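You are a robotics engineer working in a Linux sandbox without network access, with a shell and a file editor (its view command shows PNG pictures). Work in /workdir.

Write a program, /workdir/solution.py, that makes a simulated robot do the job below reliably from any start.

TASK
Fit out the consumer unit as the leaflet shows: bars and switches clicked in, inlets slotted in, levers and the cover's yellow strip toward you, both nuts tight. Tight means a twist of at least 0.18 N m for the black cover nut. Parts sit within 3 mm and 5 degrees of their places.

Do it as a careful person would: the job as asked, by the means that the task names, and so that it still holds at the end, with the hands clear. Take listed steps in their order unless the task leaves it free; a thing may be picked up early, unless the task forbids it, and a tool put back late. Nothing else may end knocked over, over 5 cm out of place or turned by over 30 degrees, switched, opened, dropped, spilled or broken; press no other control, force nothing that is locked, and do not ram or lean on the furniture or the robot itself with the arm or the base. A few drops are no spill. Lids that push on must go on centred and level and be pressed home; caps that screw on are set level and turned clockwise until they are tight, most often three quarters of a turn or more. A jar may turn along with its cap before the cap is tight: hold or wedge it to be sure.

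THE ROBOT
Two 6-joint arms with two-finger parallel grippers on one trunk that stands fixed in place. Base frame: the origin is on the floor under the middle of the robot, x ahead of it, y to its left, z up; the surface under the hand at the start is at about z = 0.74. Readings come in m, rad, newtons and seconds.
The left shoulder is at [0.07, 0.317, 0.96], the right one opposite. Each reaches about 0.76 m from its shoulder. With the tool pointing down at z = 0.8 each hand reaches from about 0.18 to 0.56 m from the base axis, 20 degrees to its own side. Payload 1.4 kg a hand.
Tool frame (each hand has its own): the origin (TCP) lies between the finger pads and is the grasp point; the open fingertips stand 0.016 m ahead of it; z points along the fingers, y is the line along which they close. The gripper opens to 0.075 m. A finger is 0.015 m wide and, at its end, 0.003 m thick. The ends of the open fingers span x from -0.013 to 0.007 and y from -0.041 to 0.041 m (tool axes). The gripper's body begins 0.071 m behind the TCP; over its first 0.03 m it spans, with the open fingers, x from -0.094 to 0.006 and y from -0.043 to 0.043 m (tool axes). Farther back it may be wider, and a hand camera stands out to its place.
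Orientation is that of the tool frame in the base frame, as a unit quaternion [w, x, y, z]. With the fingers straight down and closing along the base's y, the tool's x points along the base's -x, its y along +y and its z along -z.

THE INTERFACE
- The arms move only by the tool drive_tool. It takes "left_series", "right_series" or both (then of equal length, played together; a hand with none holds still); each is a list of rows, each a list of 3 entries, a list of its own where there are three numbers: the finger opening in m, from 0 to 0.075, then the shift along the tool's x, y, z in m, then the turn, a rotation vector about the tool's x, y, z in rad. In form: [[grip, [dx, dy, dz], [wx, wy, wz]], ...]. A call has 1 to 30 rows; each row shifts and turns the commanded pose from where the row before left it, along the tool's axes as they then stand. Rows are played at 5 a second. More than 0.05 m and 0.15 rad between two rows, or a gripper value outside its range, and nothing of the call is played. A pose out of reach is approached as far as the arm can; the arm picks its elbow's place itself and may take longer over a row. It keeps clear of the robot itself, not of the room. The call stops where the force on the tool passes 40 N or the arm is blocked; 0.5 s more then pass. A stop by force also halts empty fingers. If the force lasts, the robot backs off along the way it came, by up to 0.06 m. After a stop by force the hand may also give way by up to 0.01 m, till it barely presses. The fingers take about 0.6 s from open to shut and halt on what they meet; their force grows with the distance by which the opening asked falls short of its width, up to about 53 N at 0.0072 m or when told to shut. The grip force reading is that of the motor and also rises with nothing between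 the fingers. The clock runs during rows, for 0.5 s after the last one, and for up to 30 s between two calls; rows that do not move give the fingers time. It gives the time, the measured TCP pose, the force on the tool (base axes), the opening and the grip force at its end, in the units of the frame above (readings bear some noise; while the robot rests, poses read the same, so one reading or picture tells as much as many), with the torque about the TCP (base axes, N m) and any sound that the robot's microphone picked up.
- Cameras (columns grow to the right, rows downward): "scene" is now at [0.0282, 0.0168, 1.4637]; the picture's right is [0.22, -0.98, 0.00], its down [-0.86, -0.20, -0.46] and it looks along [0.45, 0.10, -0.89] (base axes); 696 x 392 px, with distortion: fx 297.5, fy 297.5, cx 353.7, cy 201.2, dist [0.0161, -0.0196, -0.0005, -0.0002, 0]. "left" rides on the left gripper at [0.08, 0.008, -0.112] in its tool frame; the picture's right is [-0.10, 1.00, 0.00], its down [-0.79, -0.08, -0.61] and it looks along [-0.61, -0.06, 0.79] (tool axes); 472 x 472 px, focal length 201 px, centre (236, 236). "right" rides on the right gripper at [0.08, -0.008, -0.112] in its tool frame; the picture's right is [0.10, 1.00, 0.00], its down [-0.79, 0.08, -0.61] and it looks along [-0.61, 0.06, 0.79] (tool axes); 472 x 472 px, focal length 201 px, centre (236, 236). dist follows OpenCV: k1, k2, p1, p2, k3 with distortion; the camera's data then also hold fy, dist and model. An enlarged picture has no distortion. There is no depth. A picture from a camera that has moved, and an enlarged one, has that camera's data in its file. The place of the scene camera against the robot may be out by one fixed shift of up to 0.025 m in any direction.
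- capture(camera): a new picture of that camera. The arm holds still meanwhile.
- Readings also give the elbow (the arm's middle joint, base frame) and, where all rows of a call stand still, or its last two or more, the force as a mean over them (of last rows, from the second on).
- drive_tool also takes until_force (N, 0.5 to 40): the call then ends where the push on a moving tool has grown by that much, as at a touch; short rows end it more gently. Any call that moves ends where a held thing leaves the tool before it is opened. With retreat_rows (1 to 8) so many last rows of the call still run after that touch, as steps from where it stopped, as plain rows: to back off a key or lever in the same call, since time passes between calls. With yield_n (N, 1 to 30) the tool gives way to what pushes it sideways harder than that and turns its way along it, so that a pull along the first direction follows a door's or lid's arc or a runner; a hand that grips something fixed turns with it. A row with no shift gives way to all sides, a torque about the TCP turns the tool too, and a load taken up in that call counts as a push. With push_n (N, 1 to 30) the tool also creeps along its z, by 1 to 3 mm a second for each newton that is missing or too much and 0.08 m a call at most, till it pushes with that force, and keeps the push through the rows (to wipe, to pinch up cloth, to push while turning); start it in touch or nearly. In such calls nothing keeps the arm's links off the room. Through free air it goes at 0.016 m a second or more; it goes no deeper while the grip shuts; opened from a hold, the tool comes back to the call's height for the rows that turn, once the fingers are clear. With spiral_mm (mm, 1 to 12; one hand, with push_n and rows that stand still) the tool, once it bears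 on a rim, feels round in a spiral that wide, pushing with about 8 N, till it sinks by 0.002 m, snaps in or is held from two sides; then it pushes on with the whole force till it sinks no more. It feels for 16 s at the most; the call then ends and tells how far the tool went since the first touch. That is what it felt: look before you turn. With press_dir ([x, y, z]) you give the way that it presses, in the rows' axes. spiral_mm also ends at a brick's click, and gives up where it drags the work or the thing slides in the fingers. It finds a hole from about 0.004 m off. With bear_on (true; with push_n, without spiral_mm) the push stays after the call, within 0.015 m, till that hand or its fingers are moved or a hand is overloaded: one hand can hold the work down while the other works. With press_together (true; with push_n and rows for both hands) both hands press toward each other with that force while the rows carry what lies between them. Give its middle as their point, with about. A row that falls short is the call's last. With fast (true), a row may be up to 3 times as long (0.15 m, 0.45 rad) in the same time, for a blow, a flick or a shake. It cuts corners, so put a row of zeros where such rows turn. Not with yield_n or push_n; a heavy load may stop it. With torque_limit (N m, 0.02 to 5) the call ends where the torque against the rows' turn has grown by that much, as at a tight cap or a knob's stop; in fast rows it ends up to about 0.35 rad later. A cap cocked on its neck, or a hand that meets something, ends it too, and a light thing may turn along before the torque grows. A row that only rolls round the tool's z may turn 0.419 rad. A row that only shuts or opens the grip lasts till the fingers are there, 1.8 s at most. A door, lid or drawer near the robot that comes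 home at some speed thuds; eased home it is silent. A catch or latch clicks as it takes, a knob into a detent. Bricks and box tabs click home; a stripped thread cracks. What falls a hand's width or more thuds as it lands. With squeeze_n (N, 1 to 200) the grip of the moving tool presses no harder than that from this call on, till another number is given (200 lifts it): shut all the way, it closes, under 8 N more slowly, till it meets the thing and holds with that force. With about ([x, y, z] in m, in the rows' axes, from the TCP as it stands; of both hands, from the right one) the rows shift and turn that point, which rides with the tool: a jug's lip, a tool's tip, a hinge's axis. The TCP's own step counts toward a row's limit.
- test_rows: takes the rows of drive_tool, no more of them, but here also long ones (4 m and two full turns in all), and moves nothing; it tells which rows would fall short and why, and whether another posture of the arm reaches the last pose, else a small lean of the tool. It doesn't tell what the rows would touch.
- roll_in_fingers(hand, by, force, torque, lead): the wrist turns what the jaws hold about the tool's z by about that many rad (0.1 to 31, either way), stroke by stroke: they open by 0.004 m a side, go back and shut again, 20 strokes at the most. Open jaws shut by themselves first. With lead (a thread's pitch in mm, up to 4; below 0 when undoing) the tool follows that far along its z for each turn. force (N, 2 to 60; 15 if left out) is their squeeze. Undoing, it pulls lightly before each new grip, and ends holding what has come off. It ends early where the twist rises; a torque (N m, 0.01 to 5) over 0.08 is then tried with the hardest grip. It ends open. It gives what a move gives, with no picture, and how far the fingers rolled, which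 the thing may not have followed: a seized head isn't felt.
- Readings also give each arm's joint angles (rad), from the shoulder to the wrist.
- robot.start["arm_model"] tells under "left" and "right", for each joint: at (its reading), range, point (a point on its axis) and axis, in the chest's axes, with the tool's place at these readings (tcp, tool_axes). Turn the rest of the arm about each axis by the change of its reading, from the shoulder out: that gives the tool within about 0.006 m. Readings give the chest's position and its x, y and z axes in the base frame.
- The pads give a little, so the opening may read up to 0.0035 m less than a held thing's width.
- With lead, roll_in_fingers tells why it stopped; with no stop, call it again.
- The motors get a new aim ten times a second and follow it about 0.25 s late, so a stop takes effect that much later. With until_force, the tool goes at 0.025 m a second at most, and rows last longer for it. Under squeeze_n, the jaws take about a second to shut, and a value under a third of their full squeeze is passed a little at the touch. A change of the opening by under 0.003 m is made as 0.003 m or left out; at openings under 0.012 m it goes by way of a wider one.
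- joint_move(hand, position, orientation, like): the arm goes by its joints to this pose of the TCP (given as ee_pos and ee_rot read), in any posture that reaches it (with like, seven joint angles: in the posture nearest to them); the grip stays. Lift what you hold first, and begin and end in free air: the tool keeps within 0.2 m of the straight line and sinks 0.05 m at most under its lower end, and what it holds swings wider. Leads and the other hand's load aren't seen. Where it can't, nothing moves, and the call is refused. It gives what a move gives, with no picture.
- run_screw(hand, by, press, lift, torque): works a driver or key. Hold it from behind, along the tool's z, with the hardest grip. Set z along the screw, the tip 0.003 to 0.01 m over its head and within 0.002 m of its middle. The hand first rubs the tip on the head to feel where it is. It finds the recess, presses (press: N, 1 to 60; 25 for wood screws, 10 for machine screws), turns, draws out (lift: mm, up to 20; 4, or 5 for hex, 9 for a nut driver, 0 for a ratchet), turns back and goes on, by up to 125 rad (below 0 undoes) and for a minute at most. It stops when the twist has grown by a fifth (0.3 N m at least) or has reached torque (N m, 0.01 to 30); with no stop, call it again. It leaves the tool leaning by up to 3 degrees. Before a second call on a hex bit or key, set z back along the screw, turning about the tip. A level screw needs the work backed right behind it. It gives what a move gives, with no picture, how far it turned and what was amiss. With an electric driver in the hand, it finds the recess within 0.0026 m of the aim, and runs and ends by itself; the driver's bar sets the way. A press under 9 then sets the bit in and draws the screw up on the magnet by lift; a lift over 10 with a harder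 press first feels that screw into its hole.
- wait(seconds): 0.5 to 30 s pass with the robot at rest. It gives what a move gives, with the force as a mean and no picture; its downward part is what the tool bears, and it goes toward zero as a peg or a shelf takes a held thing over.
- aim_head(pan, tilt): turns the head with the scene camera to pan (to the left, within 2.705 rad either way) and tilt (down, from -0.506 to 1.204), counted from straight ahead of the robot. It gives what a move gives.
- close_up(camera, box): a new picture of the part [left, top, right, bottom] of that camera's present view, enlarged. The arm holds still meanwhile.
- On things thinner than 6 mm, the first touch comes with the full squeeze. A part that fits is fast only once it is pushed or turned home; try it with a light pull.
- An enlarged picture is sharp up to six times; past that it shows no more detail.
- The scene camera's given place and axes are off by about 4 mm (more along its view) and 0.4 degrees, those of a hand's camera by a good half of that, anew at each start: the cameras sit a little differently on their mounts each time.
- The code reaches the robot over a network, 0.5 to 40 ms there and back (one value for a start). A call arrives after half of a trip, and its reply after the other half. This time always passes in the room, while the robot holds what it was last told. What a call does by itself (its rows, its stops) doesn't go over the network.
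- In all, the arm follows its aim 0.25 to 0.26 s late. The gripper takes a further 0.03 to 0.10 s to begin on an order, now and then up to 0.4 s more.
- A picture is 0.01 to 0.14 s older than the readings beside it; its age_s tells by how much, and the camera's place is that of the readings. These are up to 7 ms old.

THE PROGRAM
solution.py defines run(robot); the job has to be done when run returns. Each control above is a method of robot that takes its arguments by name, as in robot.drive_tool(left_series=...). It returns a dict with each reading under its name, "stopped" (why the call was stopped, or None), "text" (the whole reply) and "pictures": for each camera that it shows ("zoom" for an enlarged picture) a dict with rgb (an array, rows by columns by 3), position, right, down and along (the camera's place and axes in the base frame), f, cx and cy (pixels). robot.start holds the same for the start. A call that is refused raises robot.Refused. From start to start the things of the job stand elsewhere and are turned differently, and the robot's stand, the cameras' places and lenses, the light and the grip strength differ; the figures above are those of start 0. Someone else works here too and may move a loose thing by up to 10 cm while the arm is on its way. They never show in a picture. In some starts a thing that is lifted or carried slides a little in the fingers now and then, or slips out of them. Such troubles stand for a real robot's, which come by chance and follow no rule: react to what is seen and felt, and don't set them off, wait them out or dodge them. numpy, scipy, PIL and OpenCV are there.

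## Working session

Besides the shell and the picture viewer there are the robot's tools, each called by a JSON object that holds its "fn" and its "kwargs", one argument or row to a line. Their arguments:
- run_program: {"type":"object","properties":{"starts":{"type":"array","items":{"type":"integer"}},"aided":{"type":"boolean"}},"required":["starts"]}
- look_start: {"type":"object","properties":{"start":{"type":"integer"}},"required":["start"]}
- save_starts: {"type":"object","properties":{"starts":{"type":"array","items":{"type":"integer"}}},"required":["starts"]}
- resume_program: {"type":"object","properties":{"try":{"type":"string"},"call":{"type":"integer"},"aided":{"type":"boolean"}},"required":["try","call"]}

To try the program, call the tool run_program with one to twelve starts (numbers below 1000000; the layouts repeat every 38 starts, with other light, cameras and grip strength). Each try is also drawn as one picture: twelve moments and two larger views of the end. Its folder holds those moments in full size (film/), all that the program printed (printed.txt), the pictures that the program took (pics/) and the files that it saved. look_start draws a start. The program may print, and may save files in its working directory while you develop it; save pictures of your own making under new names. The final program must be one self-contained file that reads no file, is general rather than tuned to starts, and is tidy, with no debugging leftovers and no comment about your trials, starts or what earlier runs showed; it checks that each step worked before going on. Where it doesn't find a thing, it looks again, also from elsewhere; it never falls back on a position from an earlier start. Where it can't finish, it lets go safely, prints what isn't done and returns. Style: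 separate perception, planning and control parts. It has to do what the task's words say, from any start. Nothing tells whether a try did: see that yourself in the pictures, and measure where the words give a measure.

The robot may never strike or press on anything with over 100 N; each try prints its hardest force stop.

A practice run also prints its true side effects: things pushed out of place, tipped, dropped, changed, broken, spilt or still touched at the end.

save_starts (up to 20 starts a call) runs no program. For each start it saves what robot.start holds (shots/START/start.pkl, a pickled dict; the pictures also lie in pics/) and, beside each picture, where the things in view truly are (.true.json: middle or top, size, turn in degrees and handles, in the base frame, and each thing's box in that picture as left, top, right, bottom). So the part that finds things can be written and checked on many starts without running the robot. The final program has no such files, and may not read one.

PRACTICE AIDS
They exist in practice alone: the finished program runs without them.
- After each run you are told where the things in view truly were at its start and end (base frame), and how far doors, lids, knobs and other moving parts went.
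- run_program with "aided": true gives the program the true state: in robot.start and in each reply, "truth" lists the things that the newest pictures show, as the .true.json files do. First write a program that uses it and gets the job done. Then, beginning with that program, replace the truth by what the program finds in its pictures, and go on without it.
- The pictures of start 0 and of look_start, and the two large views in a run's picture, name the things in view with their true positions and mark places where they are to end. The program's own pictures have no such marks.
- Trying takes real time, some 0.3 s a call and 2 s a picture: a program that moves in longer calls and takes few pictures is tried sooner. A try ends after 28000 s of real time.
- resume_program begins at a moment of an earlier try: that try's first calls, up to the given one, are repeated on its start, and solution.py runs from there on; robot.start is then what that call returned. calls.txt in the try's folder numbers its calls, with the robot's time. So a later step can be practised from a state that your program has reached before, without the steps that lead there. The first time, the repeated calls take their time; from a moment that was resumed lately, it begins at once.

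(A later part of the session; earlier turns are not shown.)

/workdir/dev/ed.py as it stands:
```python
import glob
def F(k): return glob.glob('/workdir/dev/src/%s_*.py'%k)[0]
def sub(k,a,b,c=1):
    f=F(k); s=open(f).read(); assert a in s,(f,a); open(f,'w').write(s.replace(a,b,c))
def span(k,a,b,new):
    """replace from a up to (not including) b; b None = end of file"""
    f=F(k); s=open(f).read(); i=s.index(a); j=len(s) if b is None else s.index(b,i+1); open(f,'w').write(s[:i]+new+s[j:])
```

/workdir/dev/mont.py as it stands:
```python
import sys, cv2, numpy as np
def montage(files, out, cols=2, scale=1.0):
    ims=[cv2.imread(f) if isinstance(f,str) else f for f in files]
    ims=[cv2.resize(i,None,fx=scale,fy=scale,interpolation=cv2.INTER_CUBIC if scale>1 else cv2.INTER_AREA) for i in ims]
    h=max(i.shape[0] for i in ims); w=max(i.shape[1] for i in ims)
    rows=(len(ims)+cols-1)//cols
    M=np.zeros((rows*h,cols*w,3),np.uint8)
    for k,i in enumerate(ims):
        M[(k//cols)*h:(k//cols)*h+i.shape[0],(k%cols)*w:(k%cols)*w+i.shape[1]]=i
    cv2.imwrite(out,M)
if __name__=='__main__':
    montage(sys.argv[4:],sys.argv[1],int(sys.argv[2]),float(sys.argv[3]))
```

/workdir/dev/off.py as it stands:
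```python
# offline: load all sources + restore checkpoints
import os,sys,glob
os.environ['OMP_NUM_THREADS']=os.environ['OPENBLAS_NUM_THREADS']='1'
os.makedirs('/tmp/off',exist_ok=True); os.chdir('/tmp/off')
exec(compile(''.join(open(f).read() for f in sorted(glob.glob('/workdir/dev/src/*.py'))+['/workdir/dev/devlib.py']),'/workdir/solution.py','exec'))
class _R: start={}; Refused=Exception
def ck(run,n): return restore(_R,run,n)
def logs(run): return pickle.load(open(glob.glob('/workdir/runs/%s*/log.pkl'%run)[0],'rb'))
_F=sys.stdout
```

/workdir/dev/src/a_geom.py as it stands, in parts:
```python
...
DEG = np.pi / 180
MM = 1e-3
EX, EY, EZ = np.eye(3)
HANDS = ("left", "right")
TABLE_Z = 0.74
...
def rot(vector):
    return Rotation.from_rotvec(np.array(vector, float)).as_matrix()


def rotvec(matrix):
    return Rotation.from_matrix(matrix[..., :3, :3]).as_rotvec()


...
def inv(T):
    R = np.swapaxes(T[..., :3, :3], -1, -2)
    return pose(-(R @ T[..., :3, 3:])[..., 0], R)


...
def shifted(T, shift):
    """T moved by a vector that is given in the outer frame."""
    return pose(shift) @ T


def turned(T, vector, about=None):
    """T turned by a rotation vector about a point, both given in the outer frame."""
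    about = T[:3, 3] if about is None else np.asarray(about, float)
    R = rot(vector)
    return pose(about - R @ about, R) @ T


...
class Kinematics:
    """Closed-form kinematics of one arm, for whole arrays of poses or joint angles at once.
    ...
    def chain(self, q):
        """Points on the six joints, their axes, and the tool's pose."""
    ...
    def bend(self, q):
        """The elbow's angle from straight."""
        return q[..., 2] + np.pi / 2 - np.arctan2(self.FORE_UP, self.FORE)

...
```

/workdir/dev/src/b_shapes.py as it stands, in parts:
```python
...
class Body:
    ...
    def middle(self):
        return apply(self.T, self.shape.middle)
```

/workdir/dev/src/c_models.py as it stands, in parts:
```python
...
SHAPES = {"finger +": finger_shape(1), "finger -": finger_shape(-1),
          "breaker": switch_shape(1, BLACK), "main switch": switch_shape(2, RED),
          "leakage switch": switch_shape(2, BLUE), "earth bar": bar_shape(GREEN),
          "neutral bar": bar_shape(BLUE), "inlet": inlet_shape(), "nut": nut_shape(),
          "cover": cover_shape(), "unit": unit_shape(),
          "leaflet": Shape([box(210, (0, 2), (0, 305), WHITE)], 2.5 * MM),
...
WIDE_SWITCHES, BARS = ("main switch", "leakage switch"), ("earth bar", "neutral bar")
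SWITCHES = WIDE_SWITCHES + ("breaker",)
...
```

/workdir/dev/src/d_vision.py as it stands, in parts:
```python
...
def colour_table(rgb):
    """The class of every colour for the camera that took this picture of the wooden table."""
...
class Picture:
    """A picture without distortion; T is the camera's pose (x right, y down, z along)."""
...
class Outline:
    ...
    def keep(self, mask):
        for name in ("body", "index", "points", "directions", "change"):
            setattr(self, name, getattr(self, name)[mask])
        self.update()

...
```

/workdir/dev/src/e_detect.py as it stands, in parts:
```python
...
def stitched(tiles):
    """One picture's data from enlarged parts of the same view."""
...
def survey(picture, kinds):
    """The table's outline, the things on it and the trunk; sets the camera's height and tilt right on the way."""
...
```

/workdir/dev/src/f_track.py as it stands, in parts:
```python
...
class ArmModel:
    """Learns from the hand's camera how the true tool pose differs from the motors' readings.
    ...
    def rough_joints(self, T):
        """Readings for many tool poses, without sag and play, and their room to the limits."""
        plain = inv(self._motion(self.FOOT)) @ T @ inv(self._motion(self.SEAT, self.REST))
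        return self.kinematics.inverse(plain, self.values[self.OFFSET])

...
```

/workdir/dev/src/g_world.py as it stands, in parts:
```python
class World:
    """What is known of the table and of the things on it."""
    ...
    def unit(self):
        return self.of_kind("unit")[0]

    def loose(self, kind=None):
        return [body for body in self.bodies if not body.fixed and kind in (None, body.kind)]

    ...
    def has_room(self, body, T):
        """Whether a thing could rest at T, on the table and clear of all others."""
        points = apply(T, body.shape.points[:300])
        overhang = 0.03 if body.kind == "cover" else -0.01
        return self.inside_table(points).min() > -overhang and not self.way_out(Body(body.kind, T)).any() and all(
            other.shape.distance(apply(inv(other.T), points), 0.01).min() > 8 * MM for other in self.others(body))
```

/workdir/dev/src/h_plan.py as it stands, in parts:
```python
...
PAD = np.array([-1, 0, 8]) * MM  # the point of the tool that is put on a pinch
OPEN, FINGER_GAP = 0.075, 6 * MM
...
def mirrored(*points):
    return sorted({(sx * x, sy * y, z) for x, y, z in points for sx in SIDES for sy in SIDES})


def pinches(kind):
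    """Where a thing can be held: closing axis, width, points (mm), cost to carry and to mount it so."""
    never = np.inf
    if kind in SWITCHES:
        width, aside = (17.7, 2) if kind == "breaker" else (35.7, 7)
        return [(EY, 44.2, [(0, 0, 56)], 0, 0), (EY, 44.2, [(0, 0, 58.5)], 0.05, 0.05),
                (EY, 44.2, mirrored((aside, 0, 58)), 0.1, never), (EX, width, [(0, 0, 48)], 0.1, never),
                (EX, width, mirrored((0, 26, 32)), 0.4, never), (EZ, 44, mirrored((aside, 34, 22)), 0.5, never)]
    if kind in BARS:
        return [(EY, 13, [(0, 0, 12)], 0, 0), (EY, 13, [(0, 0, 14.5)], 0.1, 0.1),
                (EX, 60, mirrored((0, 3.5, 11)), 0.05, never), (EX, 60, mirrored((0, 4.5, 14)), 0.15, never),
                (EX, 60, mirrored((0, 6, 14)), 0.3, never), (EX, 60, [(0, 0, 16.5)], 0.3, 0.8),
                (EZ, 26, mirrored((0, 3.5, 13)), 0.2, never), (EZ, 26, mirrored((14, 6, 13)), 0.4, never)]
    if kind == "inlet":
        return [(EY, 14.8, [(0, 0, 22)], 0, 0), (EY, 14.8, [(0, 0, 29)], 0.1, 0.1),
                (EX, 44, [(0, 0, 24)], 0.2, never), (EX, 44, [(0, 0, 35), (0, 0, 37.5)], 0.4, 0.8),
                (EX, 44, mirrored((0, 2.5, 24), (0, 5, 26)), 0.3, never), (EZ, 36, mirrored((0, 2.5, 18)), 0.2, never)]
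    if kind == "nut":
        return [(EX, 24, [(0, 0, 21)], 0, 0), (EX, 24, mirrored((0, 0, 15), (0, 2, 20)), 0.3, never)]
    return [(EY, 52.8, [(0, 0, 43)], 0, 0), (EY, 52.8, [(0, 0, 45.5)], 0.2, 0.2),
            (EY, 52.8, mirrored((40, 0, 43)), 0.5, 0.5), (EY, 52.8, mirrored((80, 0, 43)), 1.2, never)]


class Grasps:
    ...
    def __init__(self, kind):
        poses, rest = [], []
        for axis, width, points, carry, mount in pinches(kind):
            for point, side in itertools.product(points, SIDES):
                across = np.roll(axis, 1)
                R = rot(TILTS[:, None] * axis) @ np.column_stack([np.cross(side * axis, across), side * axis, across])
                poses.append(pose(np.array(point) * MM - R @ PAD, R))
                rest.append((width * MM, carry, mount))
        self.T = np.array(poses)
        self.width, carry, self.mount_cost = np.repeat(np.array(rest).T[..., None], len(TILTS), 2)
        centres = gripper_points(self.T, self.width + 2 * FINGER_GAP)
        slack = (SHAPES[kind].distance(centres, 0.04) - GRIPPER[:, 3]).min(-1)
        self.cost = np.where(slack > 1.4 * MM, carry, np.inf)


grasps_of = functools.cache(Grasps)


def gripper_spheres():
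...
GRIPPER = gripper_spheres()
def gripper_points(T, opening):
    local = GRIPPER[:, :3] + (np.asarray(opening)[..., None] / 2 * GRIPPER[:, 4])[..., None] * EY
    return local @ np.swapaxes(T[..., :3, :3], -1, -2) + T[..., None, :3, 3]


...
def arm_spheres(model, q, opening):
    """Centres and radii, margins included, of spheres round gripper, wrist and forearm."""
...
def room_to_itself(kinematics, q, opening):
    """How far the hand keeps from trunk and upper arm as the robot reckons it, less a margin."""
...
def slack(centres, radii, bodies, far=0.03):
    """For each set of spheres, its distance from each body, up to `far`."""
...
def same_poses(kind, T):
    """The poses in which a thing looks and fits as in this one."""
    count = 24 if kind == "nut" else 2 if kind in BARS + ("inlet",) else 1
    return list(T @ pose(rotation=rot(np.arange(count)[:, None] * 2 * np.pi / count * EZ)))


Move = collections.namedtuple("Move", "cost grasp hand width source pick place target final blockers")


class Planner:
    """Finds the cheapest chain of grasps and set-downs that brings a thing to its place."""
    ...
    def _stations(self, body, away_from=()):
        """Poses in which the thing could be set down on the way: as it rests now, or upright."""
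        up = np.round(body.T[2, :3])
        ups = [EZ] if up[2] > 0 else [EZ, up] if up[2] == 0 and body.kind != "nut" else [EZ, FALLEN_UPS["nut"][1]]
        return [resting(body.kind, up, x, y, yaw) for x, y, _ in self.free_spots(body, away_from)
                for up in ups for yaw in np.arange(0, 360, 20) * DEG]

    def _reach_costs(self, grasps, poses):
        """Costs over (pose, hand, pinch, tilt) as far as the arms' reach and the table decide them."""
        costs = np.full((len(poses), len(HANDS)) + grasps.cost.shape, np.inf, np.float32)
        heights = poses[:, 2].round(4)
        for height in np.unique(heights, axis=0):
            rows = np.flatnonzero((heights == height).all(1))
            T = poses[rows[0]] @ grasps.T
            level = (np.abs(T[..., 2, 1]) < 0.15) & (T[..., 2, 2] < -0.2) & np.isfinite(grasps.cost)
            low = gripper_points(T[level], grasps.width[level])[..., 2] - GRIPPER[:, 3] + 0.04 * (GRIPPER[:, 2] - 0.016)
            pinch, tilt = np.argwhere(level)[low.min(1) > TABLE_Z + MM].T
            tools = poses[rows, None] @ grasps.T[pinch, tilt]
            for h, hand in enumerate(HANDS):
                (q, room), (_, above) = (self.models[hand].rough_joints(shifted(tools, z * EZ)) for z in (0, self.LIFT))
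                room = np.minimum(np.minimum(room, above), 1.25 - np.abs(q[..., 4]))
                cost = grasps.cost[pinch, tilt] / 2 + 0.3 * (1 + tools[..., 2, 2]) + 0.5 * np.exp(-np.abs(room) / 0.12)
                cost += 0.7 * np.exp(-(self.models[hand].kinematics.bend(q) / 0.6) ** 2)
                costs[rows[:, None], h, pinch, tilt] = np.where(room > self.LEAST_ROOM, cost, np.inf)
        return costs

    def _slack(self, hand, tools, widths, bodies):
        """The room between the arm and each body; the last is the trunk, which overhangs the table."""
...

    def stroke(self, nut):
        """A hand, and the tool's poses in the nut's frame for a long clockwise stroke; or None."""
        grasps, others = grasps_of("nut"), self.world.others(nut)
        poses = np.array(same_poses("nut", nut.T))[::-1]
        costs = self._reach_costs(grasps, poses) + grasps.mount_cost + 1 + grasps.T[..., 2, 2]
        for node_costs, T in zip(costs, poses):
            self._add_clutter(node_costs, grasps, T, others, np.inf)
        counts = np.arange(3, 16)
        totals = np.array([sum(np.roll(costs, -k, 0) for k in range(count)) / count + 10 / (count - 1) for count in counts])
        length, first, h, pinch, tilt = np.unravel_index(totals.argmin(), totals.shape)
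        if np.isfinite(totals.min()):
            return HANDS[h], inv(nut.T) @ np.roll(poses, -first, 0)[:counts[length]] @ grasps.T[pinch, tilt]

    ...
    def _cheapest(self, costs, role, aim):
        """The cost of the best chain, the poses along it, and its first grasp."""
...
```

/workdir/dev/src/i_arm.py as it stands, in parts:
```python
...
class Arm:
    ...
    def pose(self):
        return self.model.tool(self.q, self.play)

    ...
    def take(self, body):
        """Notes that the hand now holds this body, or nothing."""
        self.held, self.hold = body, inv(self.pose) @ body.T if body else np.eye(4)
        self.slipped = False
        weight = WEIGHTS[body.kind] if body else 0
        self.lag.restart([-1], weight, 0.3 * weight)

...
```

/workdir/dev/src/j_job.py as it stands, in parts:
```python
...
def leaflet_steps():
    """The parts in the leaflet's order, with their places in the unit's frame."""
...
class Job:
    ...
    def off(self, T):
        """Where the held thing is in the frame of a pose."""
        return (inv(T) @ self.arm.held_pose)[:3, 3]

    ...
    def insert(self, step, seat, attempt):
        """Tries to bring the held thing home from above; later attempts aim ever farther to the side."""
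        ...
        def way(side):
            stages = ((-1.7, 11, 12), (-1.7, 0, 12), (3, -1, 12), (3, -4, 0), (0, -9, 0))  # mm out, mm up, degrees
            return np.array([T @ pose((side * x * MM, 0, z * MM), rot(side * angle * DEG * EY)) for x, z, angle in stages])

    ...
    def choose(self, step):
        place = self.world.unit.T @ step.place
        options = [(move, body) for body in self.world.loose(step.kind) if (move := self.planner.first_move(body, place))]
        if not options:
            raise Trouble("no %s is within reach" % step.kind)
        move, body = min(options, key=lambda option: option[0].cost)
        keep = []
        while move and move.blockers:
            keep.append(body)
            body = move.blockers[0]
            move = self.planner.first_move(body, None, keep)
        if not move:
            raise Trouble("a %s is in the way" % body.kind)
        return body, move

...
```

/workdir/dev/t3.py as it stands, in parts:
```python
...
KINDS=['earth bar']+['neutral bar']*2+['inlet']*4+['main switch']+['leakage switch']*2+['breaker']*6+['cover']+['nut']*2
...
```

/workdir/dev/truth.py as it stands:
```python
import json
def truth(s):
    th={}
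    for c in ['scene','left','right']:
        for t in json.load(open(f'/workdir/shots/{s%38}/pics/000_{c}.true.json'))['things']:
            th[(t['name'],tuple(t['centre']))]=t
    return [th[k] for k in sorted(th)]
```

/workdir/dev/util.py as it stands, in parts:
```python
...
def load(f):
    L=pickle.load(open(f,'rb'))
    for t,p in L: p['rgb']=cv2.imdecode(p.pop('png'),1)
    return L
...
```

```bash
cd /workdir/dev; cat t3.py | head -20; cat > /tmp/e.py <<'EOF'
import sys; sys.path.insert(0,'/workdir/dev')
from ed import *
sub('h','''        width, aside = (17.7, 2) if kind == "breaker" else (35.7, 7)
        return [(EY, 44.2, [(0, 0, 56)], 0, 0), (EY, 44.2, [(0, 0, 58.5)], 0.05, 0.05),
                (EY, 44.2, mirrored((aside, 0, 58)), 0.1, never), (EX, width, [(0, 0, 48)], 0.1, never),
''','''        width, aside = (17.7, 2.5) if kind == "breaker" else (35.7, 7)
        return [(EY, 44.2, [(0, 0, 56)], 0, 0), (EY, 44.2, [(0, 0, 59)], 0.05, 0.05),
                (EY, 44.2, mirrored((aside, 0, 59)), 0.1, 0.1), (EX, width, [(0, 0, 48)], 0.1, never),
''')
sub('h','''        self.cost = np.where(slack > 1.4 * MM, carry, np.inf)
''','''        self.cost = np.where(slack > 1.4 * MM, carry, np.inf)
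        if kind in SWITCHES:  # the fingers should not reach along the nose of the neighbour on the left
            x, _, z = np.moveaxis(centres, -1, 0)
            beyond = np.where(z < 66 * MM, GRIPPER[:, 3] - x - SHAPES[kind].high[0], 0).max(-1)
            self.mount_cost = self.mount_cost + 0.07 * beyond / MM
''')
EOF
python3 /tmp/e.py
cat > p1.py <<'EOF'
exec(open('/workdir/dev/off.py').read())
d=pickle.load(open('/workdir/shots/0/start.pkl','rb'))
M={h:ArmModel(Kinematics(h,d['arm_model'][h],np.array(d['chest position']))) for h in HANDS}
STEPS=leaflet_steps(); KINDS=[s.kind for s in STEPS]
def world(s):
    f=f'/workdir/data/world_{s}.pkl'
    if not os.path.exists(f):
        D=pickle.load(open(f'/workdir/data/scene_{s}.pkl','rb'))
        data=stitched(D['tiles'] if isinstance(D,dict) else D[-1]); pic=Picture(data,colour_table(data['rgb']))
        pickle.dump(World(*survey(pic,KINDS),KINDS),open(f,'wb'))
    return pickle.load(open(f,'rb'))
def sim(W,M=M):
    J=Job.__new__(Job); J.world=W; J.planner=Planner(W,M); out=[]
    for k,st in enumerate(STEPS):
        o=' %d:'%(k+1)
        for _ in range(8):
            try: b,m=J.choose(st)
            except Trouble as t:
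                o+='**%s%s'%(str(t)[:30],[b.middle[:2].round(2).tolist() for b in W.loose(st.kind)])
                if W.loose(st.kind): b=max(W.loose(st.kind),key=lambda b:b.middle[0]); b.T=W.unit.T@st.place; b.fixed=True
                break
            b.T=m.target; b.fixed=m.final
            o+=m.hand[0].upper()+'%d'%round(np.arccos(min(1,-m.place[2,2]))/DEG)+'/%.1f'%m.cost if m.final else m.hand[0] if m.width else '~'
            if m.final: break
        out.append(o)
    return ''.join(out)
if __name__=='__main__':
  for s in map(int,sys.argv[1:]):
    W=world(s); t0=time.time(); o=sim(W); print(s,W.unit.T[:2,3]/MM,'%.0fs'%(time.time()-t0),o,flush=True)
EOF
python3 -c "
import pickle;D=pickle.load(open('/workdir/data/scene_0.pkl','rb'));print(type(D),D.keys() if isinstance(D,dict) else [type(x) for x in D])"
```

```text
from util import *
import time
exec(src('abcde'))
from truth import truth
KINDS=['earth bar']+['neutral bar']*2+['inlet']*4+['main switch']+['leakage switch']*2+['breaker']*6+['cover']+['nut']*2
NAME={'cable inlet':'inlet','white front cover':'cover','red main switch':'main switch','blue earth leakage switch':'leakage switch','narrow circuit breaker':'breaker','green earth bar':'earth bar','blue neutral bar':'neutral bar'}
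for s in map(int,sys.argv[1:]):
    L=load(f'../data/scene_{s}.pkl'); t0=time.time()
    m=stitched([p for t,p in L if t=='tile']); pic=Picture(m,colour_table(m['rgb']))
    table,B=survey(pic,KINDS); t=time.time()-t0
    D=[];N=[]
    for th in truth(s):
        k=NAME.get(th['name'],'nut'); c=[b.middle-th['centre'] for b in B if b.kind==k] or [np.ones(3)]
        D.append(min(c,key=np.linalg.norm)); N.append(k)
    D=np.array(D); off=np.median(D,0); off[2]=0; e=np.linalg.norm(D-off,axis=1)
    miss=list(KINDS)+['unit','leaflet']; [miss.remove(b.kind) for b in B]
    q=np.array([b.q for b in B[3:]])
    print(s,'%.1fs'%t,'off',(off[:2]*1e3).round(),'med %.1f'%(np.median(e)*1e3),'bad',[(n,round(x*1e3)) for n,x in zip(N,e) if x>0.004],'miss',miss,'minq',q.min(0),'leaf %.2f'%Fit([pic],B[:1],[sliding(B[0],1e-4,1e-4)],B[1:],(3,)).support()[0],'unit',(B[1].T[:3,3]-off)[:2].round(3),round(rotvec(B[1].T)[2]/DEG))
    pickle.dump((table-off[:2],[(b.kind,shifted(b.T,-off)) for b in B],off),open(f'../data/map_{s}.pkl','wb'))
    cv2.imwrite(f'/tmp/d{s}.png',draw(pic,Outline(pic,B),1))
<class 'list'> [<class 'tuple'>, <class 'tuple'>, <class 'tuple'>, <class 'tuple'>, <class 'tuple'>, <class 'tuple'>, <class 'tuple'>, <class 'tuple'>, <class 'tuple'>, <class 'tuple'>, <class 'tuple'>, <class 'tuple'>, <class 'tuple'>]
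```

```bash
cd /workdir/dev; python3 - <<'EOF'
s=open('p1.py').read()
s=s.replace("stitched(D['tiles'] if isinstance(D,dict) else D[-1])","stitched([p for t,p in D if t=='tile'])")
s=s.replace("    J=Job.__new__(Job);","    for m in M.values(): m.values[:2]=W.trunk.T[:2,3]\n    J=Job.__new__(Job);")
open('p1.py','w').write(s)
EOF
(python3 p1.py 0 2 4 6 8 10 12 14 > /tmp/a.txt 2>&1 & python3 p1.py 1 3 5 7 9 11 13 > /tmp/b.txt 2>&1; wait); sort -n /tmp/a.txt /tmp/b.txt | sed 's/ is within reach//g; s/\/[0-9.]*//g'
```

```text
                         ^^^^^^^^
                         ^^^^^^^^
    W=world(s); t0=time.time(); o=sim(W); print(s,W.unit.T[:2,3]MM,'%.0fs'%(time.time()-t0),o,flush=True)
    W=world(s); t0=time.time(); o=sim(W); print(s,W.unit.T[:2,3]MM,'%.0fs'%(time.time()-t0),o,flush=True)
    cv2.warpAffine(padded, warp, (width, height), rgb, cv2.INTER_LINEAR, cv2.BORDER_TRANSPARENT)
    cv2.warpAffine(padded, warp, (width, height), rgb, cv2.INTER_LINEAR, cv2.BORDER_TRANSPARENT)
    data=stitched([p for t,p in D if t=='tile']); pic=Picture(data,colour_table(data['rgb']))
    data=stitched([p for t,p in D if t=='tile']); pic=Picture(data,colour_table(data['rgb']))
  File "workdirdevp1.py", line 30, in <module>
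  File "workdirdevp1.py", line 30, in <module>
  File "workdirdevp1.py", line 9, in world
  File "workdirdevp1.py", line 9, in world
  File "workdirsolution.py", line 697, in stitched
  File "workdirsolution.py", line 697, in stitched
KeyError: 'rgb'
KeyError: 'rgb'
Traceback (most recent call last):
Traceback (most recent call last):
```

```bash
cd /workdir/dev; grep -n "def load" -A8 util.py
```

```text
5:def load(f):
6-    L=pickle.load(open(f,'rb'))
7-    for t,p in L: p['rgb']=cv2.imdecode(p.pop('png'),1)
8-    return L
9-def bgr(p): return np.ascontiguousarray(p['rgb'][:,:,::-1])
10-def proj(p,P):
11-    R=np.array([p['right'],p['down'],p['along']]); c=(np.asarray(P)-p['position'])@R.T
12-    return c[...,:2]/c[...,2:]*p['f']+[p['cx'],p['cy']]
13-def rectify(p,O,U,V,ur,vr,s=5,step=10,off=0.5):
```

```bash
cd /workdir/dev; sed -i "s/stitched(\[p for t,p in D/stitched([dict(p,rgb=cv2.imdecode(p['png'],1)) for t,p in D/" p1.py
(python3 p1.py 0 2 4 6 8 10 12 14 > /tmp/a.txt 2>&1 & python3 p1.py 1 3 5 7 9 11 13 > /tmp/b.txt 2>&1; wait); sort -n /tmp/a.txt /tmp/b.txt | sed 's/ is within reach//g; s/\/[0-9.]*//g'
```

```text
0 [409.8 136.4] 14s  1:lL0 2:lL0 3:llL0 4:L15 5:L5 6:L30 7:L25 8:**no main switch[] 9:lL0 10:L0 11:L0 12:L0 13:**no leakage switch is within re[[0.64, 0.48]] 14:L10 15:L5 16:lL10 17:R45 18:L0 19:L25
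1 [ 480.1 -111.0] 26s  1:llrR5 2:lR5 3:llR10 4:R40 5:R20 6:R10 7:R5 8:lrR20 9:lR15 10:R25 11:L35 12:R40 13:lR35 14:lR5 15:lR5 16:lR5 17:R5 18:L35 19:L50
2 [534.3 -38.9] 18s  1:llL5 2:lR10 3:llR0 4:L45 5:R50 6:R30 7:R45 8:llR55 9:lR35 10:R45 11:L45 12:lR25 13:**no leakage switch is within re[[0.84, 0.26]] 14:lR15 15:lR10 16:**no breaker[[0.71, 0.11]] 17:R30 18:L45 19:**no nut[[0.77, 0.39]]
3 [519.5 -32.9] 14s  1:llL10 2:lR5 3:rR0 4:L40 5:R50 6:R40 7:rR40 8:lL25 9:lL30 10:L35 11:L35 12:L40 13:lR20 14:R45 15:lR15 16:lR15 17:R45 18:L20 19:L50
4 [521.0  19.8] 18s  1:lllL5 2:llL15 3:llR10 4:L40 5:L45 6:R50 7:R50 8:lrL20 9:lL25 10:L30 11:L30 12:L35 13:lR40 14:lR25 15:lR25 16:lR25 17:rR50 18:L20 19:L45
5 [479.9 -79.7] 31s  1:lL0 2:llL15 3:llR5 4:L40 5:rR30 6:lR20 7:R25 8:lR50 9:lR50 10:R25 11:L25 12:L30 13:**no leakage switch is within re[[0.72, 0.2]] 14:lR5 15:lR5 16:lR5 17:R5 18:L15 19:R5
6 [ 452.1 -101.9] 30s  1:**no earth bar[] 2:lL15 3:llllL30 4:L35 5:R30 6:L50 7:**no inlet[] 8:lL10 9:lL15 10:R25 11:L25 12:L30 13:lR5 14:lR5 15:lR5 16:lR5 17:R5 18:L10 19:R0
7 [521.7   4.3] 16s  1:L5 2:llR5 3:lrR0 4:L35 5:L55 6:R45 7:R45 8:lL20 9:rL25 10:L30 11:L30 12:L35 13:**no leakage switch is within re[[0.62, 0.36]] 14:L40 15:**no breaker[[0.38, 0.41], [0.28, 0.35]] 16:**no breaker[[0.28, 0.35]] 17:rL40 18:L10 19:L50
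8 [ 453.4 -144.2] 23s  1:lR0 2:lL30 3:llR0 4:R35 5:R25 6:R10 7:R15 8:**no main switch[[0.71, 0.21]] 9:llR10 10:R25 11:R40 12:lR10 13:lllR5 14:R10 15:lR5 16:lR5 17:R15 18:L35 19:lR0
9 [487.3  20.6] 18s  1:llL5 2:rL10 3:llR0 4:L30 5:L40 6:L45 7:R35 8:lL10 9:lL15 10:L15 11:L20 12:L25 13:**no leakage switch is within re[[0.59, 0.48]] 14:L35 15:lR10 16:lR10 17:rR10 18:L5 19:L45
10 [472.5 -67.0] 24s  1:llL5 2:rrR0 3:lrR0 4:L40 5:R40 6:R25 7:R15 8:lL5 9:rR25 10:R40 11:L35 12:L40 13:lllR15 14:R45 15:lR10 16:lR10 17:R20 18:L25 19:L50
11 [495.6 -84.1] 24s  1:llL5 2:lR0 3:lR15 4:R45 5:R40 6:R15 7:lR10 8:llR25 9:lR20 10:R25 11:R40 12:lR15 13:lR35 14:lR10 15:lR10 16:lR10 17:R5 18:L30 19:L50
12 [487.1 -71.1] 23s  1:llL5 2:lL15 3:llR5 4:R45 5:R40 6:R25 7:R30 8:lR55 9:lR25 10:R40 11:R45 12:lR25 13:**no leakage switch is within re[[0.71, 0.12]] 14:lR15 15:lR10 16:lR10 17:R20 18:L25 19:L50
13 [394.2 -82.4] 35s  1:rrR0 2:lL10 3:llL20 4:L40 5:R20 6:R10 7:R10 8:lL10 9:lrR10 10:L15 11:L20 12:L20 13:lR35 14:L30 15:lR5 16:lR10 17:R5 18:L10 19:L45
14 [419.2 -54.3] 36s  1:lL0 2:llL5 3:llR5 4:R40 5:R30 6:lR20 7:lR15 8:lL10 9:L20 10:L15 11:L20 12:L25 13:llR35 14:R5 15:lR5 16:lR5 17:R5 18:L15 19:L45
```

```bash
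cd /workdir/dev; cat > p2.py <<'EOF'
exec(open('/workdir/dev/p1.py').read().split("if __name__")[0])
def goal_table(s,k):
    W=world(s); P=Planner(W,M)
    for m in M.values(): m.values[:2]=W.trunk.T[:2,3]
    for st in STEPS[:k-1]:
        if W.loose(st.kind): b=W.loose(st.kind)[0]; b.T=W.unit.T@st.place; b.fixed=True
    st=STEPS[k-1]; G=grasps_of(st.kind); T=W.unit.T@st.place
    print(s,k,'trunk',W.trunk.T[:2,3]/MM,'goal',T[:3,3]/MM,'yaw %.0f'%(rotvec(T)[2]/DEG))
    others=[b for b in W.others(None) if b.fixed]
    for h in HANDS:
      for p in (2,3):
        tools=T@G.T[p]; ok=np.flatnonzero((tools[:,2,2]<-0.45)); 
        sg=np.round(np.arctan2(tools[ok,2,0],-tools[ok,2,2])/DEG); ok=ok[np.argsort(sg)][::2]; sg=np.sort(sg)[::2]
        q,room=M[h].rough_joints(tools[ok]); _,ab=M[h].rough_joints(shifted(tools[ok],.06*EZ))
        gaps=P._slack(h,tools[ok],G.width[p,ok],others)
        print(' ',h,p,' | '.join('%d: b%.2f r%d up%.2f %s'%(a,M[h].kinematics.bend(qq),qq[5]/DEG,u,others[g.argmin()].kind[:4]*int(g.min()<MM)+'X'*int(np.isinf(c))) for a,qq,u,g,c in zip(sg,q,ab,gaps,G.cost[p,ok]) if M[h].kinematics.bend(qq)>0.01))
if __name__=='__main__':
    for s,k in ((7,13),(7,15),(7,16),(9,13),(2,8),(4,14)): goal_table(s,k)
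EOF
python3 p2.py
```

```text
7 13 trunk [-13.0   1.0] goal [530.3 -31.0 745.5] yaw -76
  left 2 20: b0.62 r-132 up-0.24  | 30: b0.89 r-132 up-0.25  | 40: b1.07 r-133 up-0.28 main | 50: b1.20 r-137 up-0.34 main | 60: b1.29 r-143 up-0.44 main
  left 3 -60: b1.15 r32 up0.55 unit | -50: b0.96 r37 up0.43 main | -40: b0.68 r40 up0.26 
  right 2 
  right 3 
7 15 trunk [-13.0   1.0] goal [541.0 -75.3 745.5] yaw -76
  left 2 30: b0.59 r-136 up-0.32  | 40: b0.85 r-138 up-0.35 brea | 50: b1.02 r-141 up-0.41 leak | 60: b1.12 r-147 up-0.52 brea
  left 3 -60: b0.95 r29 up0.45 main | -50: b0.68 r33 up0.28 main
  right 2 
  right 3 
7 16 trunk [-13.0   1.0] goal [545.3 -92.9 745.5] yaw -76
  left 2 30: b0.41 r-137 up-0.34  | 40: b0.74 r-139 up-0.38 brea | 50: b0.93 r-143 up-0.44 brea | 60: b1.04 r-149 up-0.54 brea
  left 3 -60: b0.84 r27 up0.39 leak | -50: b0.53 r32 up0.19 leak
  right 2 
  right 3 
9 13 trunk [-6.0  7.0] goal [493.4 -15.3 745.5] yaw -80
  left 2 0: b0.28 r-131 up-0.24  | 10: b0.73 r-129 up-0.21  | 20: b0.98 r-128 up-0.19  | 30: b1.16 r-128 up-0.19  | 40: b1.30 r-129 up-0.21 main | 50: b1.40 r-133 up-0.26 main | 60: b1.48 r-138 up-0.36 main
  left 3 -60: b1.38 r36 up0.67 unit | -50: b1.22 r40 up0.57 main | -40: b1.02 r43 up0.46  | -30: b0.76 r44 up0.30  | -20: b0.32 r44 up-0.06 
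  right 2 -60: b0.96 r-74 up0.44  | -50: b0.89 r-73 up0.39  | -40: b0.80 r-72 up0.33  | -30: b0.67 r-70 up0.24  | -20: b0.49 r-68 up0.04 
  right 3 0: b0.47 r107 up-0.08  | 10: b0.66 r104 up0.20  | 20: b0.77 r102 up0.28  | 30: b0.85 r99 up0.32  | 40: b0.89 r98 up0.35 unit | 50: b0.91 r96 up0.37 unit | 60: b0.91 r96 up0.38 unit
2 8 trunk [18.0 -5.0] goal [547.3  51.1 745.5] yaw -98
  left 2 0: b0.21 r-104 up-0.09  | 10: b0.46 r-101 up0.00  | 20: b0.58 r-98 up0.20  | 30: b0.65 r-96 up0.26  | 40: b0.68 r-94 up0.30  | 50: b0.68 r-92 up0.32  | 60: b0.65 r-90 up0.32 
  left 3 -60: b0.74 r80 up0.32  | -50: b0.69 r78 up0.28  | -40: b0.61 r76 up0.21  | -30: b0.48 r74 up0.05  | -20: b0.23 r72 up-0.09 
  right 2 -60: b1.08 r-35 up0.52  | -50: b0.88 r-40 up0.39  | -40: b0.58 r-43 up0.20 
  right 3 20: b0.51 r128 up-0.19  | 30: b0.80 r129 up-0.19  | 40: b0.99 r130 up-0.22  | 50: b1.12 r133 up-0.28  | 60: b1.21 r139 up-0.38 neut
4 14 trunk [-18.0  -3.0] goal [526.9 -43.6 745.5] yaw -85
  left 2 20: b0.26 r-123 up-0.09  | 30: b0.63 r-123 up-0.09  | 40: b0.83 r-124 up-0.11 leak | 50: b0.96 r-127 up-0.16 leak | 60: b1.06 r-133 up-0.26 leak
  left 3 -60: b0.95 r41 up0.44 main | -50: b0.73 r46 up0.31 main | -40: b0.38 r48 up-0.02 
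  right 2 -60: b0.70 r-72 up0.30  | -50: b0.59 r-72 up0.21  | -40: b0.43 r-71 up-0.01 
  right 3 20: b0.37 r102 up-0.02  | 30: b0.52 r101 up0.18  | 40: b0.59 r99 up0.25  | 50: b0.63 r98 up0.30  | 60: b0.65 r98 up0.32 
```

```bash
cd /workdir/dev; cat far.py truth.py; python3 - <<'EOF'
exec(open('/workdir/dev/p1.py').read().split("if __name__")[0])
sys.path.insert(0,'/workdir/dev')
from truth import truth
for s in (2,5,8):
    W=world(s)
    for t in truth(s):
        if 'switch' in t['name']:
            b=min(W.loose(),key=lambda b:np.linalg.norm(b.middle-W.trunk.T[:3,3]-t['centre']))
            print(s,{k:v for k,v in t.items() if k not in('box','name','centre')},'x',b.T[:3,0],'y az %.0f'%(np.arctan2(b.T[1,1],b.T[0,1])/DEG),'z az %.0f'%(np.arctan2(b.T[1,2],b.T[0,2])/DEG))
for s in range(15):
    W=world(s); print(s,[int(1000*min(np.linalg.norm((b.middle-W.trunk.T[:3,3]-m.kinematics.root)[:2]) for m in M.values())) for b in W.loose('nut')],end='; ')
EOF
```

```text
from truth import truth
import numpy as np
for s in range(38):
    o=[]
    for t in truth(s):
        c=np.array(t['centre']); d=min(np.hypot(c[0]-.06,c[1]-y) for y in (.317,-.317))
        if d>0.56: o.append((round(d,2),t['name'].split()[-2][:4]+t['name'].split()[-1][:2],'(%.2f %.2f z%.0f)'%(c[0],c[1],(c[2]-.74)*1e3)))
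    print(s,' '.join('%.2f %s%s'%x for x in sorted(o,reverse=True)))
import json
def truth(s):
    th={}
    for c in ['scene','left','right']:
        for t in json.load(open(f'/workdir/shots/{s%38}/pics/000_{c}.true.json'))['things']:
            th[(t['name'],tuple(t['centre']))]=t
    return [th[k] for k in sorted(th)]
2 {'size': [0.036, 0.082, 0.073], 'yaw': -100.0, 'tilt': 0, 'foot_top_z': [0.74, 0.813]} x [-0.2 -1.0  0.0] y az -10 z az 0
2 {'size': [0.036, 0.082, 0.073], 'yaw': 5.0, 'tilt': 90, 'foot_top_z': [0.74, 0.776]} x [-0.0 -0.0  1.0] y az -86 z az 4
2 {'size': [0.036, 0.082, 0.073], 'yaw': -88.0, 'tilt': 90, 'foot_top_z': [0.74, 0.776]} x [-0.0  0.0  1.0] y az -179 z az -89
5 {'size': [0.036, 0.082, 0.073], 'yaw': 81.0, 'tilt': 90, 'foot_top_z': [0.74, 0.776]} x [-0.0 -0.0  1.0] y az -9 z az 81
5 {'size': [0.036, 0.082, 0.073], 'yaw': -41.0, 'tilt': 90, 'foot_top_z': [0.74, 0.776]} x [-0.0  0.0  1.0] y az -132 z az -42
5 {'size': [0.036, 0.082, 0.073], 'yaw': 53.0, 'tilt': 90, 'foot_top_z': [0.74, 0.776]} x [-0.0 -0.0  1.0] y az -37 z az 53
8 {'size': [0.036, 0.082, 0.073], 'yaw': 23.0, 'tilt': 90, 'foot_top_z': [0.74, 0.776]} x [-0.0 -0.0  1.0] y az -67 z az 23
8 {'size': [0.036, 0.082, 0.073], 'yaw': -108.0, 'tilt': 90, 'foot_top_z': [0.74, 0.776]} x [0.0 0.0 1.0] y az 162 z az -108
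8 {'size': [0.036, 0.082, 0.073], 'yaw': 22.0, 'tilt': 90, 'foot_top_z': [0.74, 0.776]} x [-0.0 -0.0  1.0] y az -69 z az 21
0 [422, 486]; 1 [604, 561]; 2 [622, 694]; 3 [495, 364]; 4 [481, 653]; 5 [382, 340]; 6 [212, 332]; 7 [451, 261]; 8 [545, 577]; 9 [567, 347]; 10 [351, 318]; 11 [404, 375]; 12 [490, 380]; 13 [429, 298]; 14 [335, 468]; 
```

```bash
cd /workdir/dev; cat > /tmp/e.py <<'EOF'
import sys; sys.path.insert(0,'/workdir/dev')
from ed import *
sub('h','''                (EX, width, mirrored((0, 26, 32)), 0.4, never), (EZ, 44, mirrored((aside, 34, 22)), 0.5, never)]''',
'''                (EX, width, mirrored((0, 28, 35)), 0.4, never), (EZ, 44, mirrored((aside, 34, 22)), 0.5, never)]''')
sub('h','mirrored((0, 0, 15), (0, 2, 20)), 0.3, never)]','mirrored((0, 0, 15), (0, 2.5, 23)), 0.3, never)]')
sub('h','''Move = collections.namedtuple("Move", "cost grasp hand width source pick place target final blockers")
''','''def skewed(tools, angle):
    """Tool poses turned about the upright through their pads."""
    R = rot(angle * EZ) @ tools[..., :3, :3]
    return pose(tools[..., :3, 3] + (tools[..., :3, :3] - R) @ PAD, R)


def opening_for(width, skew=0):
    return np.minimum(width + 2 * FINGER_GAP + 0.07 * abs(skew), OPEN)


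# A pose of a thing along its way. With a skew, the fingers come at an angle and turn the thing as they shut.
Stage = collections.namedtuple("Stage", "role T price skew", defaults=(0, 0))
Move = collections.namedtuple("Move", "cost grasp hand width opening source pick place target final blockers")
''')
span('h','    def _reach_costs','    def stroke','''    def _strain(self, hand, tools):
        """What it costs an arm to take these poses; infinite where it cannot."""
        model = self.models[hand]
        (q, room), (_, above) = (model.rough_joints(shifted(tools, z * EZ)) for z in (0, self.LIFT))
        room = np.minimum(np.minimum(room, above), 1.25 - np.abs(q[..., 4]))
        cost = 0.3 * (1 + tools[..., 2, 2]) + 0.5 * np.exp(-np.abs(room) / 0.12) + np.exp(-(model.kinematics.bend(q) / 0.55) ** 2)
        return np.where(room > self.LEAST_ROOM, cost, np.inf)

    def _reach_costs(self, grasps, stages):
        """Costs over (stage, hand, pinch, tilt) as far as the arms' reach and the table decide them."""
        costs = np.full((len(stages), len(HANDS)) + grasps.cost.shape, np.inf, np.float32)
        poses = np.array([stage.T for stage in stages])
        sorts = np.array([(stage.skew, stage.price, *stage.T[2].round(4)) for stage in stages])
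        for sort in np.unique(sorts, axis=0):
            rows = np.flatnonzero((sorts == sort).all(1))
            T = poses[rows[0]] @ grasps.T
            level = (np.abs(T[..., 2, 1]) < 0.2) & (T[..., 2, 2] < -0.2) & np.isfinite(grasps.cost)
            low = gripper_points(T[level], grasps.width[level])[..., 2] - GRIPPER[:, 3] + 0.04 * (GRIPPER[:, 2] - 0.016)
            pinch, tilt = np.argwhere(level)[low.min(1) > TABLE_Z + MM].T
            tools = skewed(poses[rows, None] @ grasps.T[pinch, tilt], sort[0])
            for h, hand in enumerate(HANDS):
                costs[rows[:, None], h, pinch, tilt] = sort[1] + grasps.cost[pinch, tilt] / 2 + self._strain(hand, tools)
        return costs

    def _slack(self, hand, tools, opening, bodies):
        """The room between the arm and each body; the last is the trunk, which overhangs the table."""
        model = self.models[hand]
        q, above = (model.rough_joints(shifted(tools, z * EZ))[0] for z in (0, self.LIFT))
        gaps = slack(*arm_spheres(model, q, opening), bodies, 0.012)
        for joints in (q, (q + above) / 2, above) * int(tools[:, 0, 3].min() < 0.38):
            gaps[:, -1] = np.minimum(gaps[:, -1], room_to_itself(model.kinematics, joints, opening))
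        return gaps

    def _add_clutter(self, costs, grasps, stage, bodies, prices):
        """Adds to one stage's costs what it takes to pass close by bodies or to move them away."""
        for h, hand in enumerate(HANDS):
            open_ = np.isfinite(costs[h])
            if open_.any():
                tools = skewed(stage.T @ grasps.T[open_], stage.skew)
                gaps = self._slack(hand, tools, opening_for(grasps.width[open_], stage.skew), bodies)
                costs[h][open_] += np.where(gaps < MM, prices, 0).sum(1) + 0.4 * np.exp(-np.abs(gaps).min(1) / (3 * MM))

    def _stages(self, body, place, keep):
        """Where a thing can be taken, set down on the way and mounted; a switch may go on the rail leaning."""
        if body.kind == "nut":
            stages = [Stage("start", T) for T in same_poses("nut", body.T)]
        else:
            skews = (0,) if body.kind == "cover" else (0, 1, -1, 2, -2, 3, -3)
            stages = [Stage("start", body.T, 0.5 * abs(k) ** 1.3, 11 * DEG * k) for k in skews]
        stages += [Stage("station", T) for T in self._stations(body, keep)]
        if place is not None:
            stages += [Stage("goal", T) for T in same_poses(body.kind, place)]
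            for lean in (2.5, 5, 7.5, 10) * (body.kind in SWITCHES):
                stages.append(Stage("goal", place @ turned(np.eye(4), lean * DEG * EX, (0, -0.025, 0.005)), 0.14 * lean))
        return stages

    def first_move(self, body, place=None, keep=(), grasp=None):
        """The first move toward a place in the unit, or, without one, out of the way of those to keep."""
        grasps, others, stages = grasps_of(body.kind), self.world.others(body), self._stages(body, place, keep)
        role, costs = np.array([stage.role for stage in stages]), self._reach_costs(grasps, stages)
        upright = -grasps.T[..., 2, 2]
        costs[role == "goal"] += grasps.mount_cost + (2.5 if body.kind in BARS + SWITCHES else 0.7) * (1 - upright)
        for (hand, tool), (node, stage) in itertools.product(self.shunned, enumerate(stages)):
            if np.linalg.norm(stage.T[:3, 3] - tool[:3, 3]) < 0.09:
                tools = skewed(stage.T @ grasps.T, stage.skew)
                alike = np.einsum("ij,...ij", tool[:3, :3], tools[..., :3, :3]) > 2.9
                costs[node, HANDS.index(hand)] += 0.6 * alike * (np.linalg.norm(tools[..., :3, 3] - tool[:3, 3], axis=-1) < 0.02)
        if grasp:
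            costs[role == "start"] = np.inf
            costs[(0,) + grasp] = 0
        checked = np.zeros(len(stages), bool)
        checked[0] = bool(grasp)
        while True:
            cost, chain, (h, pinch, tilt) = self._cheapest(costs, role, "station" if place is None else "goal")
            if not np.isfinite(cost):
                return None
            if checked[chain].all():
                break
            for node in set(chain) - set(np.flatnonzero(checked)):
                stage = stages[node]
                bodies = [body] * bool(stage.skew) + others
                movable = [not (b.fixed or b in (body, *keep) or b.kind == "cover" or stage.role == "station") for b in bodies]
                self._add_clutter(costs[node], grasps, stage, bodies, np.where(movable, self.BLOCKER_COST, np.inf))
                if stage.role == "station" and not self.world.has_room(body, stage.T):
                    costs[node] = np.inf
                checked[node] = True
        source, target = stages[chain[0]], stages[chain[1]]
        pick, width = skewed(source.T @ grasps.T[pinch, tilt], source.skew), grasps.width[pinch, tilt]
        final = target.role == "goal"
        lean = 0 if final else min(self.LEANS, key=lambda k: costs[chain[1], h, pinch].take(tilt + k, mode="wrap") + self.LEANS[k])
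        tool = target.T @ grasps.T[pinch].take(tilt + lean, 0, mode="wrap")
        openings = opening_for(width, np.array([source.skew, 0]))
        gaps = self._slack(HANDS[h], np.array([pick, tool]), openings, others).min(0)
        blockers = [other for other, room in zip(others, gaps) if room < MM]
        self.skew = source.skew
        return Move(cost, (h, pinch, tilt), HANDS[h], width, openings[0], source.T, pick, tool, target.T, final, blockers)

    def poke(self, point):
        """A hand and a pose in which its shut fingertips bear on a point from above; or None."""
        yaw, tilt = np.mgrid[0:360:10, -32:33:4].reshape(2, -1, 1) * DEG
        R = rot(yaw * EZ) @ rot((np.pi + tilt) * EY)
        corner = np.where(R[:, 2, :1] < 0, (6.5, 0, 16), (-5, 0, 16)) * MM
        tools = pose(point - (R @ corner[..., None])[..., 0], R)
        costs = np.array([self._strain(hand, tools) + 4 * (1 + R[:, 2, 2]) + (tilt[:, 0] == 0) for hand in HANDS])
        for hand, row in zip(HANDS, costs):
            row[self._slack(hand, shifted(tools, 2 * MM * EZ), np.zeros(len(tools)), self.world.others(None)).min(1) < MM] = np.inf
        h, best = np.unravel_index(costs.argmin(), costs.shape)
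        if np.isfinite(costs.min()):
            return HANDS[h], tools[best]

''')
sub('h','''        costs = self._reach_costs(grasps, poses) + grasps.mount_cost + 1 + grasps.T[..., 2, 2]
        for node_costs, T in zip(costs, poses):
            self._add_clutter(node_costs, grasps, T, others, np.inf)
''','''        stages = [Stage("goal", T) for T in poses]
        costs = self._reach_costs(grasps, stages) + grasps.mount_cost + 1 + grasps.T[..., 2, 2]
        for stage_costs, stage in zip(costs, stages):
            self._add_clutter(stage_costs, grasps, stage, others, np.inf)
''')
EOF
python3 /tmp/e.py
python3 - <<'EOF'
s=open('/workdir/dev/p1.py').read()
s=s.replace("            b.T=m.target; b.fixed=m.final\n","            b.T=W.unit.T@st.place if m.final else m.target; b.fixed=m.final; o+='<%d>'%round(J.planner.skew/DEG)*bool(J.planner.skew)\n")
s=s.replace("+'/%.1f'%m.cost if","+'^%d'%round(np.arccos(min(1,m.target[2,2]))/DEG)*int(m.target[2,2]<.9999)+'x'*int(abs((inv(m.target)@m.place)[0,1])>.9 and b.kind!='nut')+'/%.1f'%m.cost if")
open('/workdir/dev/p1.py','w').write(s)
EOF
(python3 p1.py 0 2 4 6 8 10 12 14 > /tmp/a.txt 2>&1 & python3 p1.py 1 3 5 7 9 11 13 > /tmp/b.txt 2>&1; wait); sort -n /tmp/a.txt /tmp/b.txt | sed 's/ is within reach//g; s/\/[0-9.]*//g'
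```

```text
0 [409.8 136.4] 15s  1:lL0 2:lL0 3:llL0 4:L15 5:L5 6:L30 7:L25 8:**no main switch[] 9:lL0 10:L0 11:L0 12:L0 13:<-33>llL5 14:L10 15:L5 16:<11>L5 17:R45 18:L0 19:L25
1 [ 480.1 -111.0] 22s  1:<-11>llL5 2:lL20 3:llR10 4:R40 5:R20 6:R10 7:R5 8:lrR20 9:lR15 10:R25 11:L35 12:R40 13:lR35 14:lR5 15:lR5 16:lR5 17:R5 18:L35 19:L50
2 [534.3 -38.9] 22s  1:<11>lL5 2:lR10 3:llR0 4:<11>L45x 5:R50 6:R30 7:R45 8:llR55 9:lR35 10:R45 11:lR30 12:lR25 13:**no leakage switch is within re[[0.84, 0.26]] 14:lR15 15:lR10 16:<11>lR10 17:R35 18:L45 19:lR15
3 [519.5 -32.9] 15s  1:llL10 2:lR5 3:rR0 4:L40x 5:R50x 6:R45x 7:rR40x 8:lL25 9:lL30 10:L35 11:L40 12:L40 13:lR20 14:R45 15:lR15 16:lR15 17:R45 18:L20 19:L50
4 [521.0  19.8] 18s  1:<22>llL5 2:llL15 3:llR5 4:L40x 5:L45x 6:R50x 7:<-11>R50x 8:lrL20 9:lL25 10:L30 11:L35 12:L35 13:lR40 14:lR30 15:lR25 16:lR25 17:rR50 18:L20 19:L45
5 [479.9 -79.7] 33s  1:lL0 2:llL15 3:llL30 4:<-11>L40 5:<-11>R25 6:R10 7:lR15 8:lR50 9:lR50 10:R25 11:L25 12:L30 13:<-11>llR15 14:lR5 15:lR5 16:lR5 17:R5 18:L15 19:R5
6 [ 452.1 -101.9] 20s  1:**no earth bar[] 2:<11>l<11>L15 3:<11>llL30 4:L35 5:R30 6:L50 7:**no inlet[] 8:lL15 9:lL20 10:R25 11:L25 12:L30 13:lR5 14:R45 15:lR5 16:lR5 17:R5 18:L10 19:R0
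7 [521.7   4.3] 16s  1:L5 2:llR5 3:<11>lR0 4:L35x 5:L55 6:R50x 7:R45x 8:lL20 9:rL25 10:L30 11:L30 12:L35 13:<-11>lR35^5 14:L40^3 15:lR9^8 16:lR9^8 17:rL40 18:L10 19:L50
8 [ 453.4 -144.2] 24s  1:lR0 2:lL35 3:llR0 4:R35 5:R25 6:R10 7:R15 8:<22>llR15 9:llR10 10:R25 11:R40 12:lR10 13:lllR5 14:R5 15:lR5 16:lR5 17:R15 18:L35 19:lR0
9 [487.3  20.6] 19s  1:llL5 2:rL10 3:llR0 4:L35 5:L45 6:<-11>L45 7:R35x 8:lL10 9:lL15 10:L20 11:L20 12:L25 13:<11>lR35 14:L35 15:lR10 16:lR10 17:rR10 18:L5 19:L45
10 [472.5 -67.0] 20s  1:llL5 2:lR5 3:rrR0 4:L40x 5:R40 6:R25 7:R15 8:lL10 9:rR25 10:R40 11:L40 12:lR25 13:<33>llR15 14:lR10 15:lR10 16:lR5 17:R20 18:L25 19:L50
11 [495.6 -84.1] 22s  1:llL5 2:lR0 3:lR15 4:<-11>R45 5:<-11>R40 6:<-11>R15 7:<-11>R50 8:llR25 9:l<-33>R20 10:R25 11:R40 12:lR15 13:lR35 14:lR10 15:lR10 16:lR10 17:R5 18:L30 19:L50
12 [487.1 -71.1] 26s  1:llL5 2:lL15 3:llR5 4:R45 5:R40 6:R30 7:R30 8:lR55 9:<33>l<33>R30 10:R40 11:lR25 12:R50 13:l<33>llR15 14:lR15 15:lR10 16:lR10 17:R25 18:L25 19:L50
13 [394.2 -82.4] 30s  1:<-11>lL0 2:lL10 3:llL25 4:<-11>L40 5:R20 6:R10 7:R10 8:lL10 9:lrR10 10:L15 11:L20 12:L20 13:lR35 14:L30 15:lR5 16:lR10 17:R5 18:L10 19:L45
14 [419.2 -54.3] 36s  1:lL0 2:llL5 3:llR5 4:R40 5:R30 6:lR20 7:lR15 8:lL10 9:L20 10:L20 11:L20 12:L25 13:<-22>lR35 14:lR5 15:lR5 16:lR5 17:R5 18:L15 19:L45
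```

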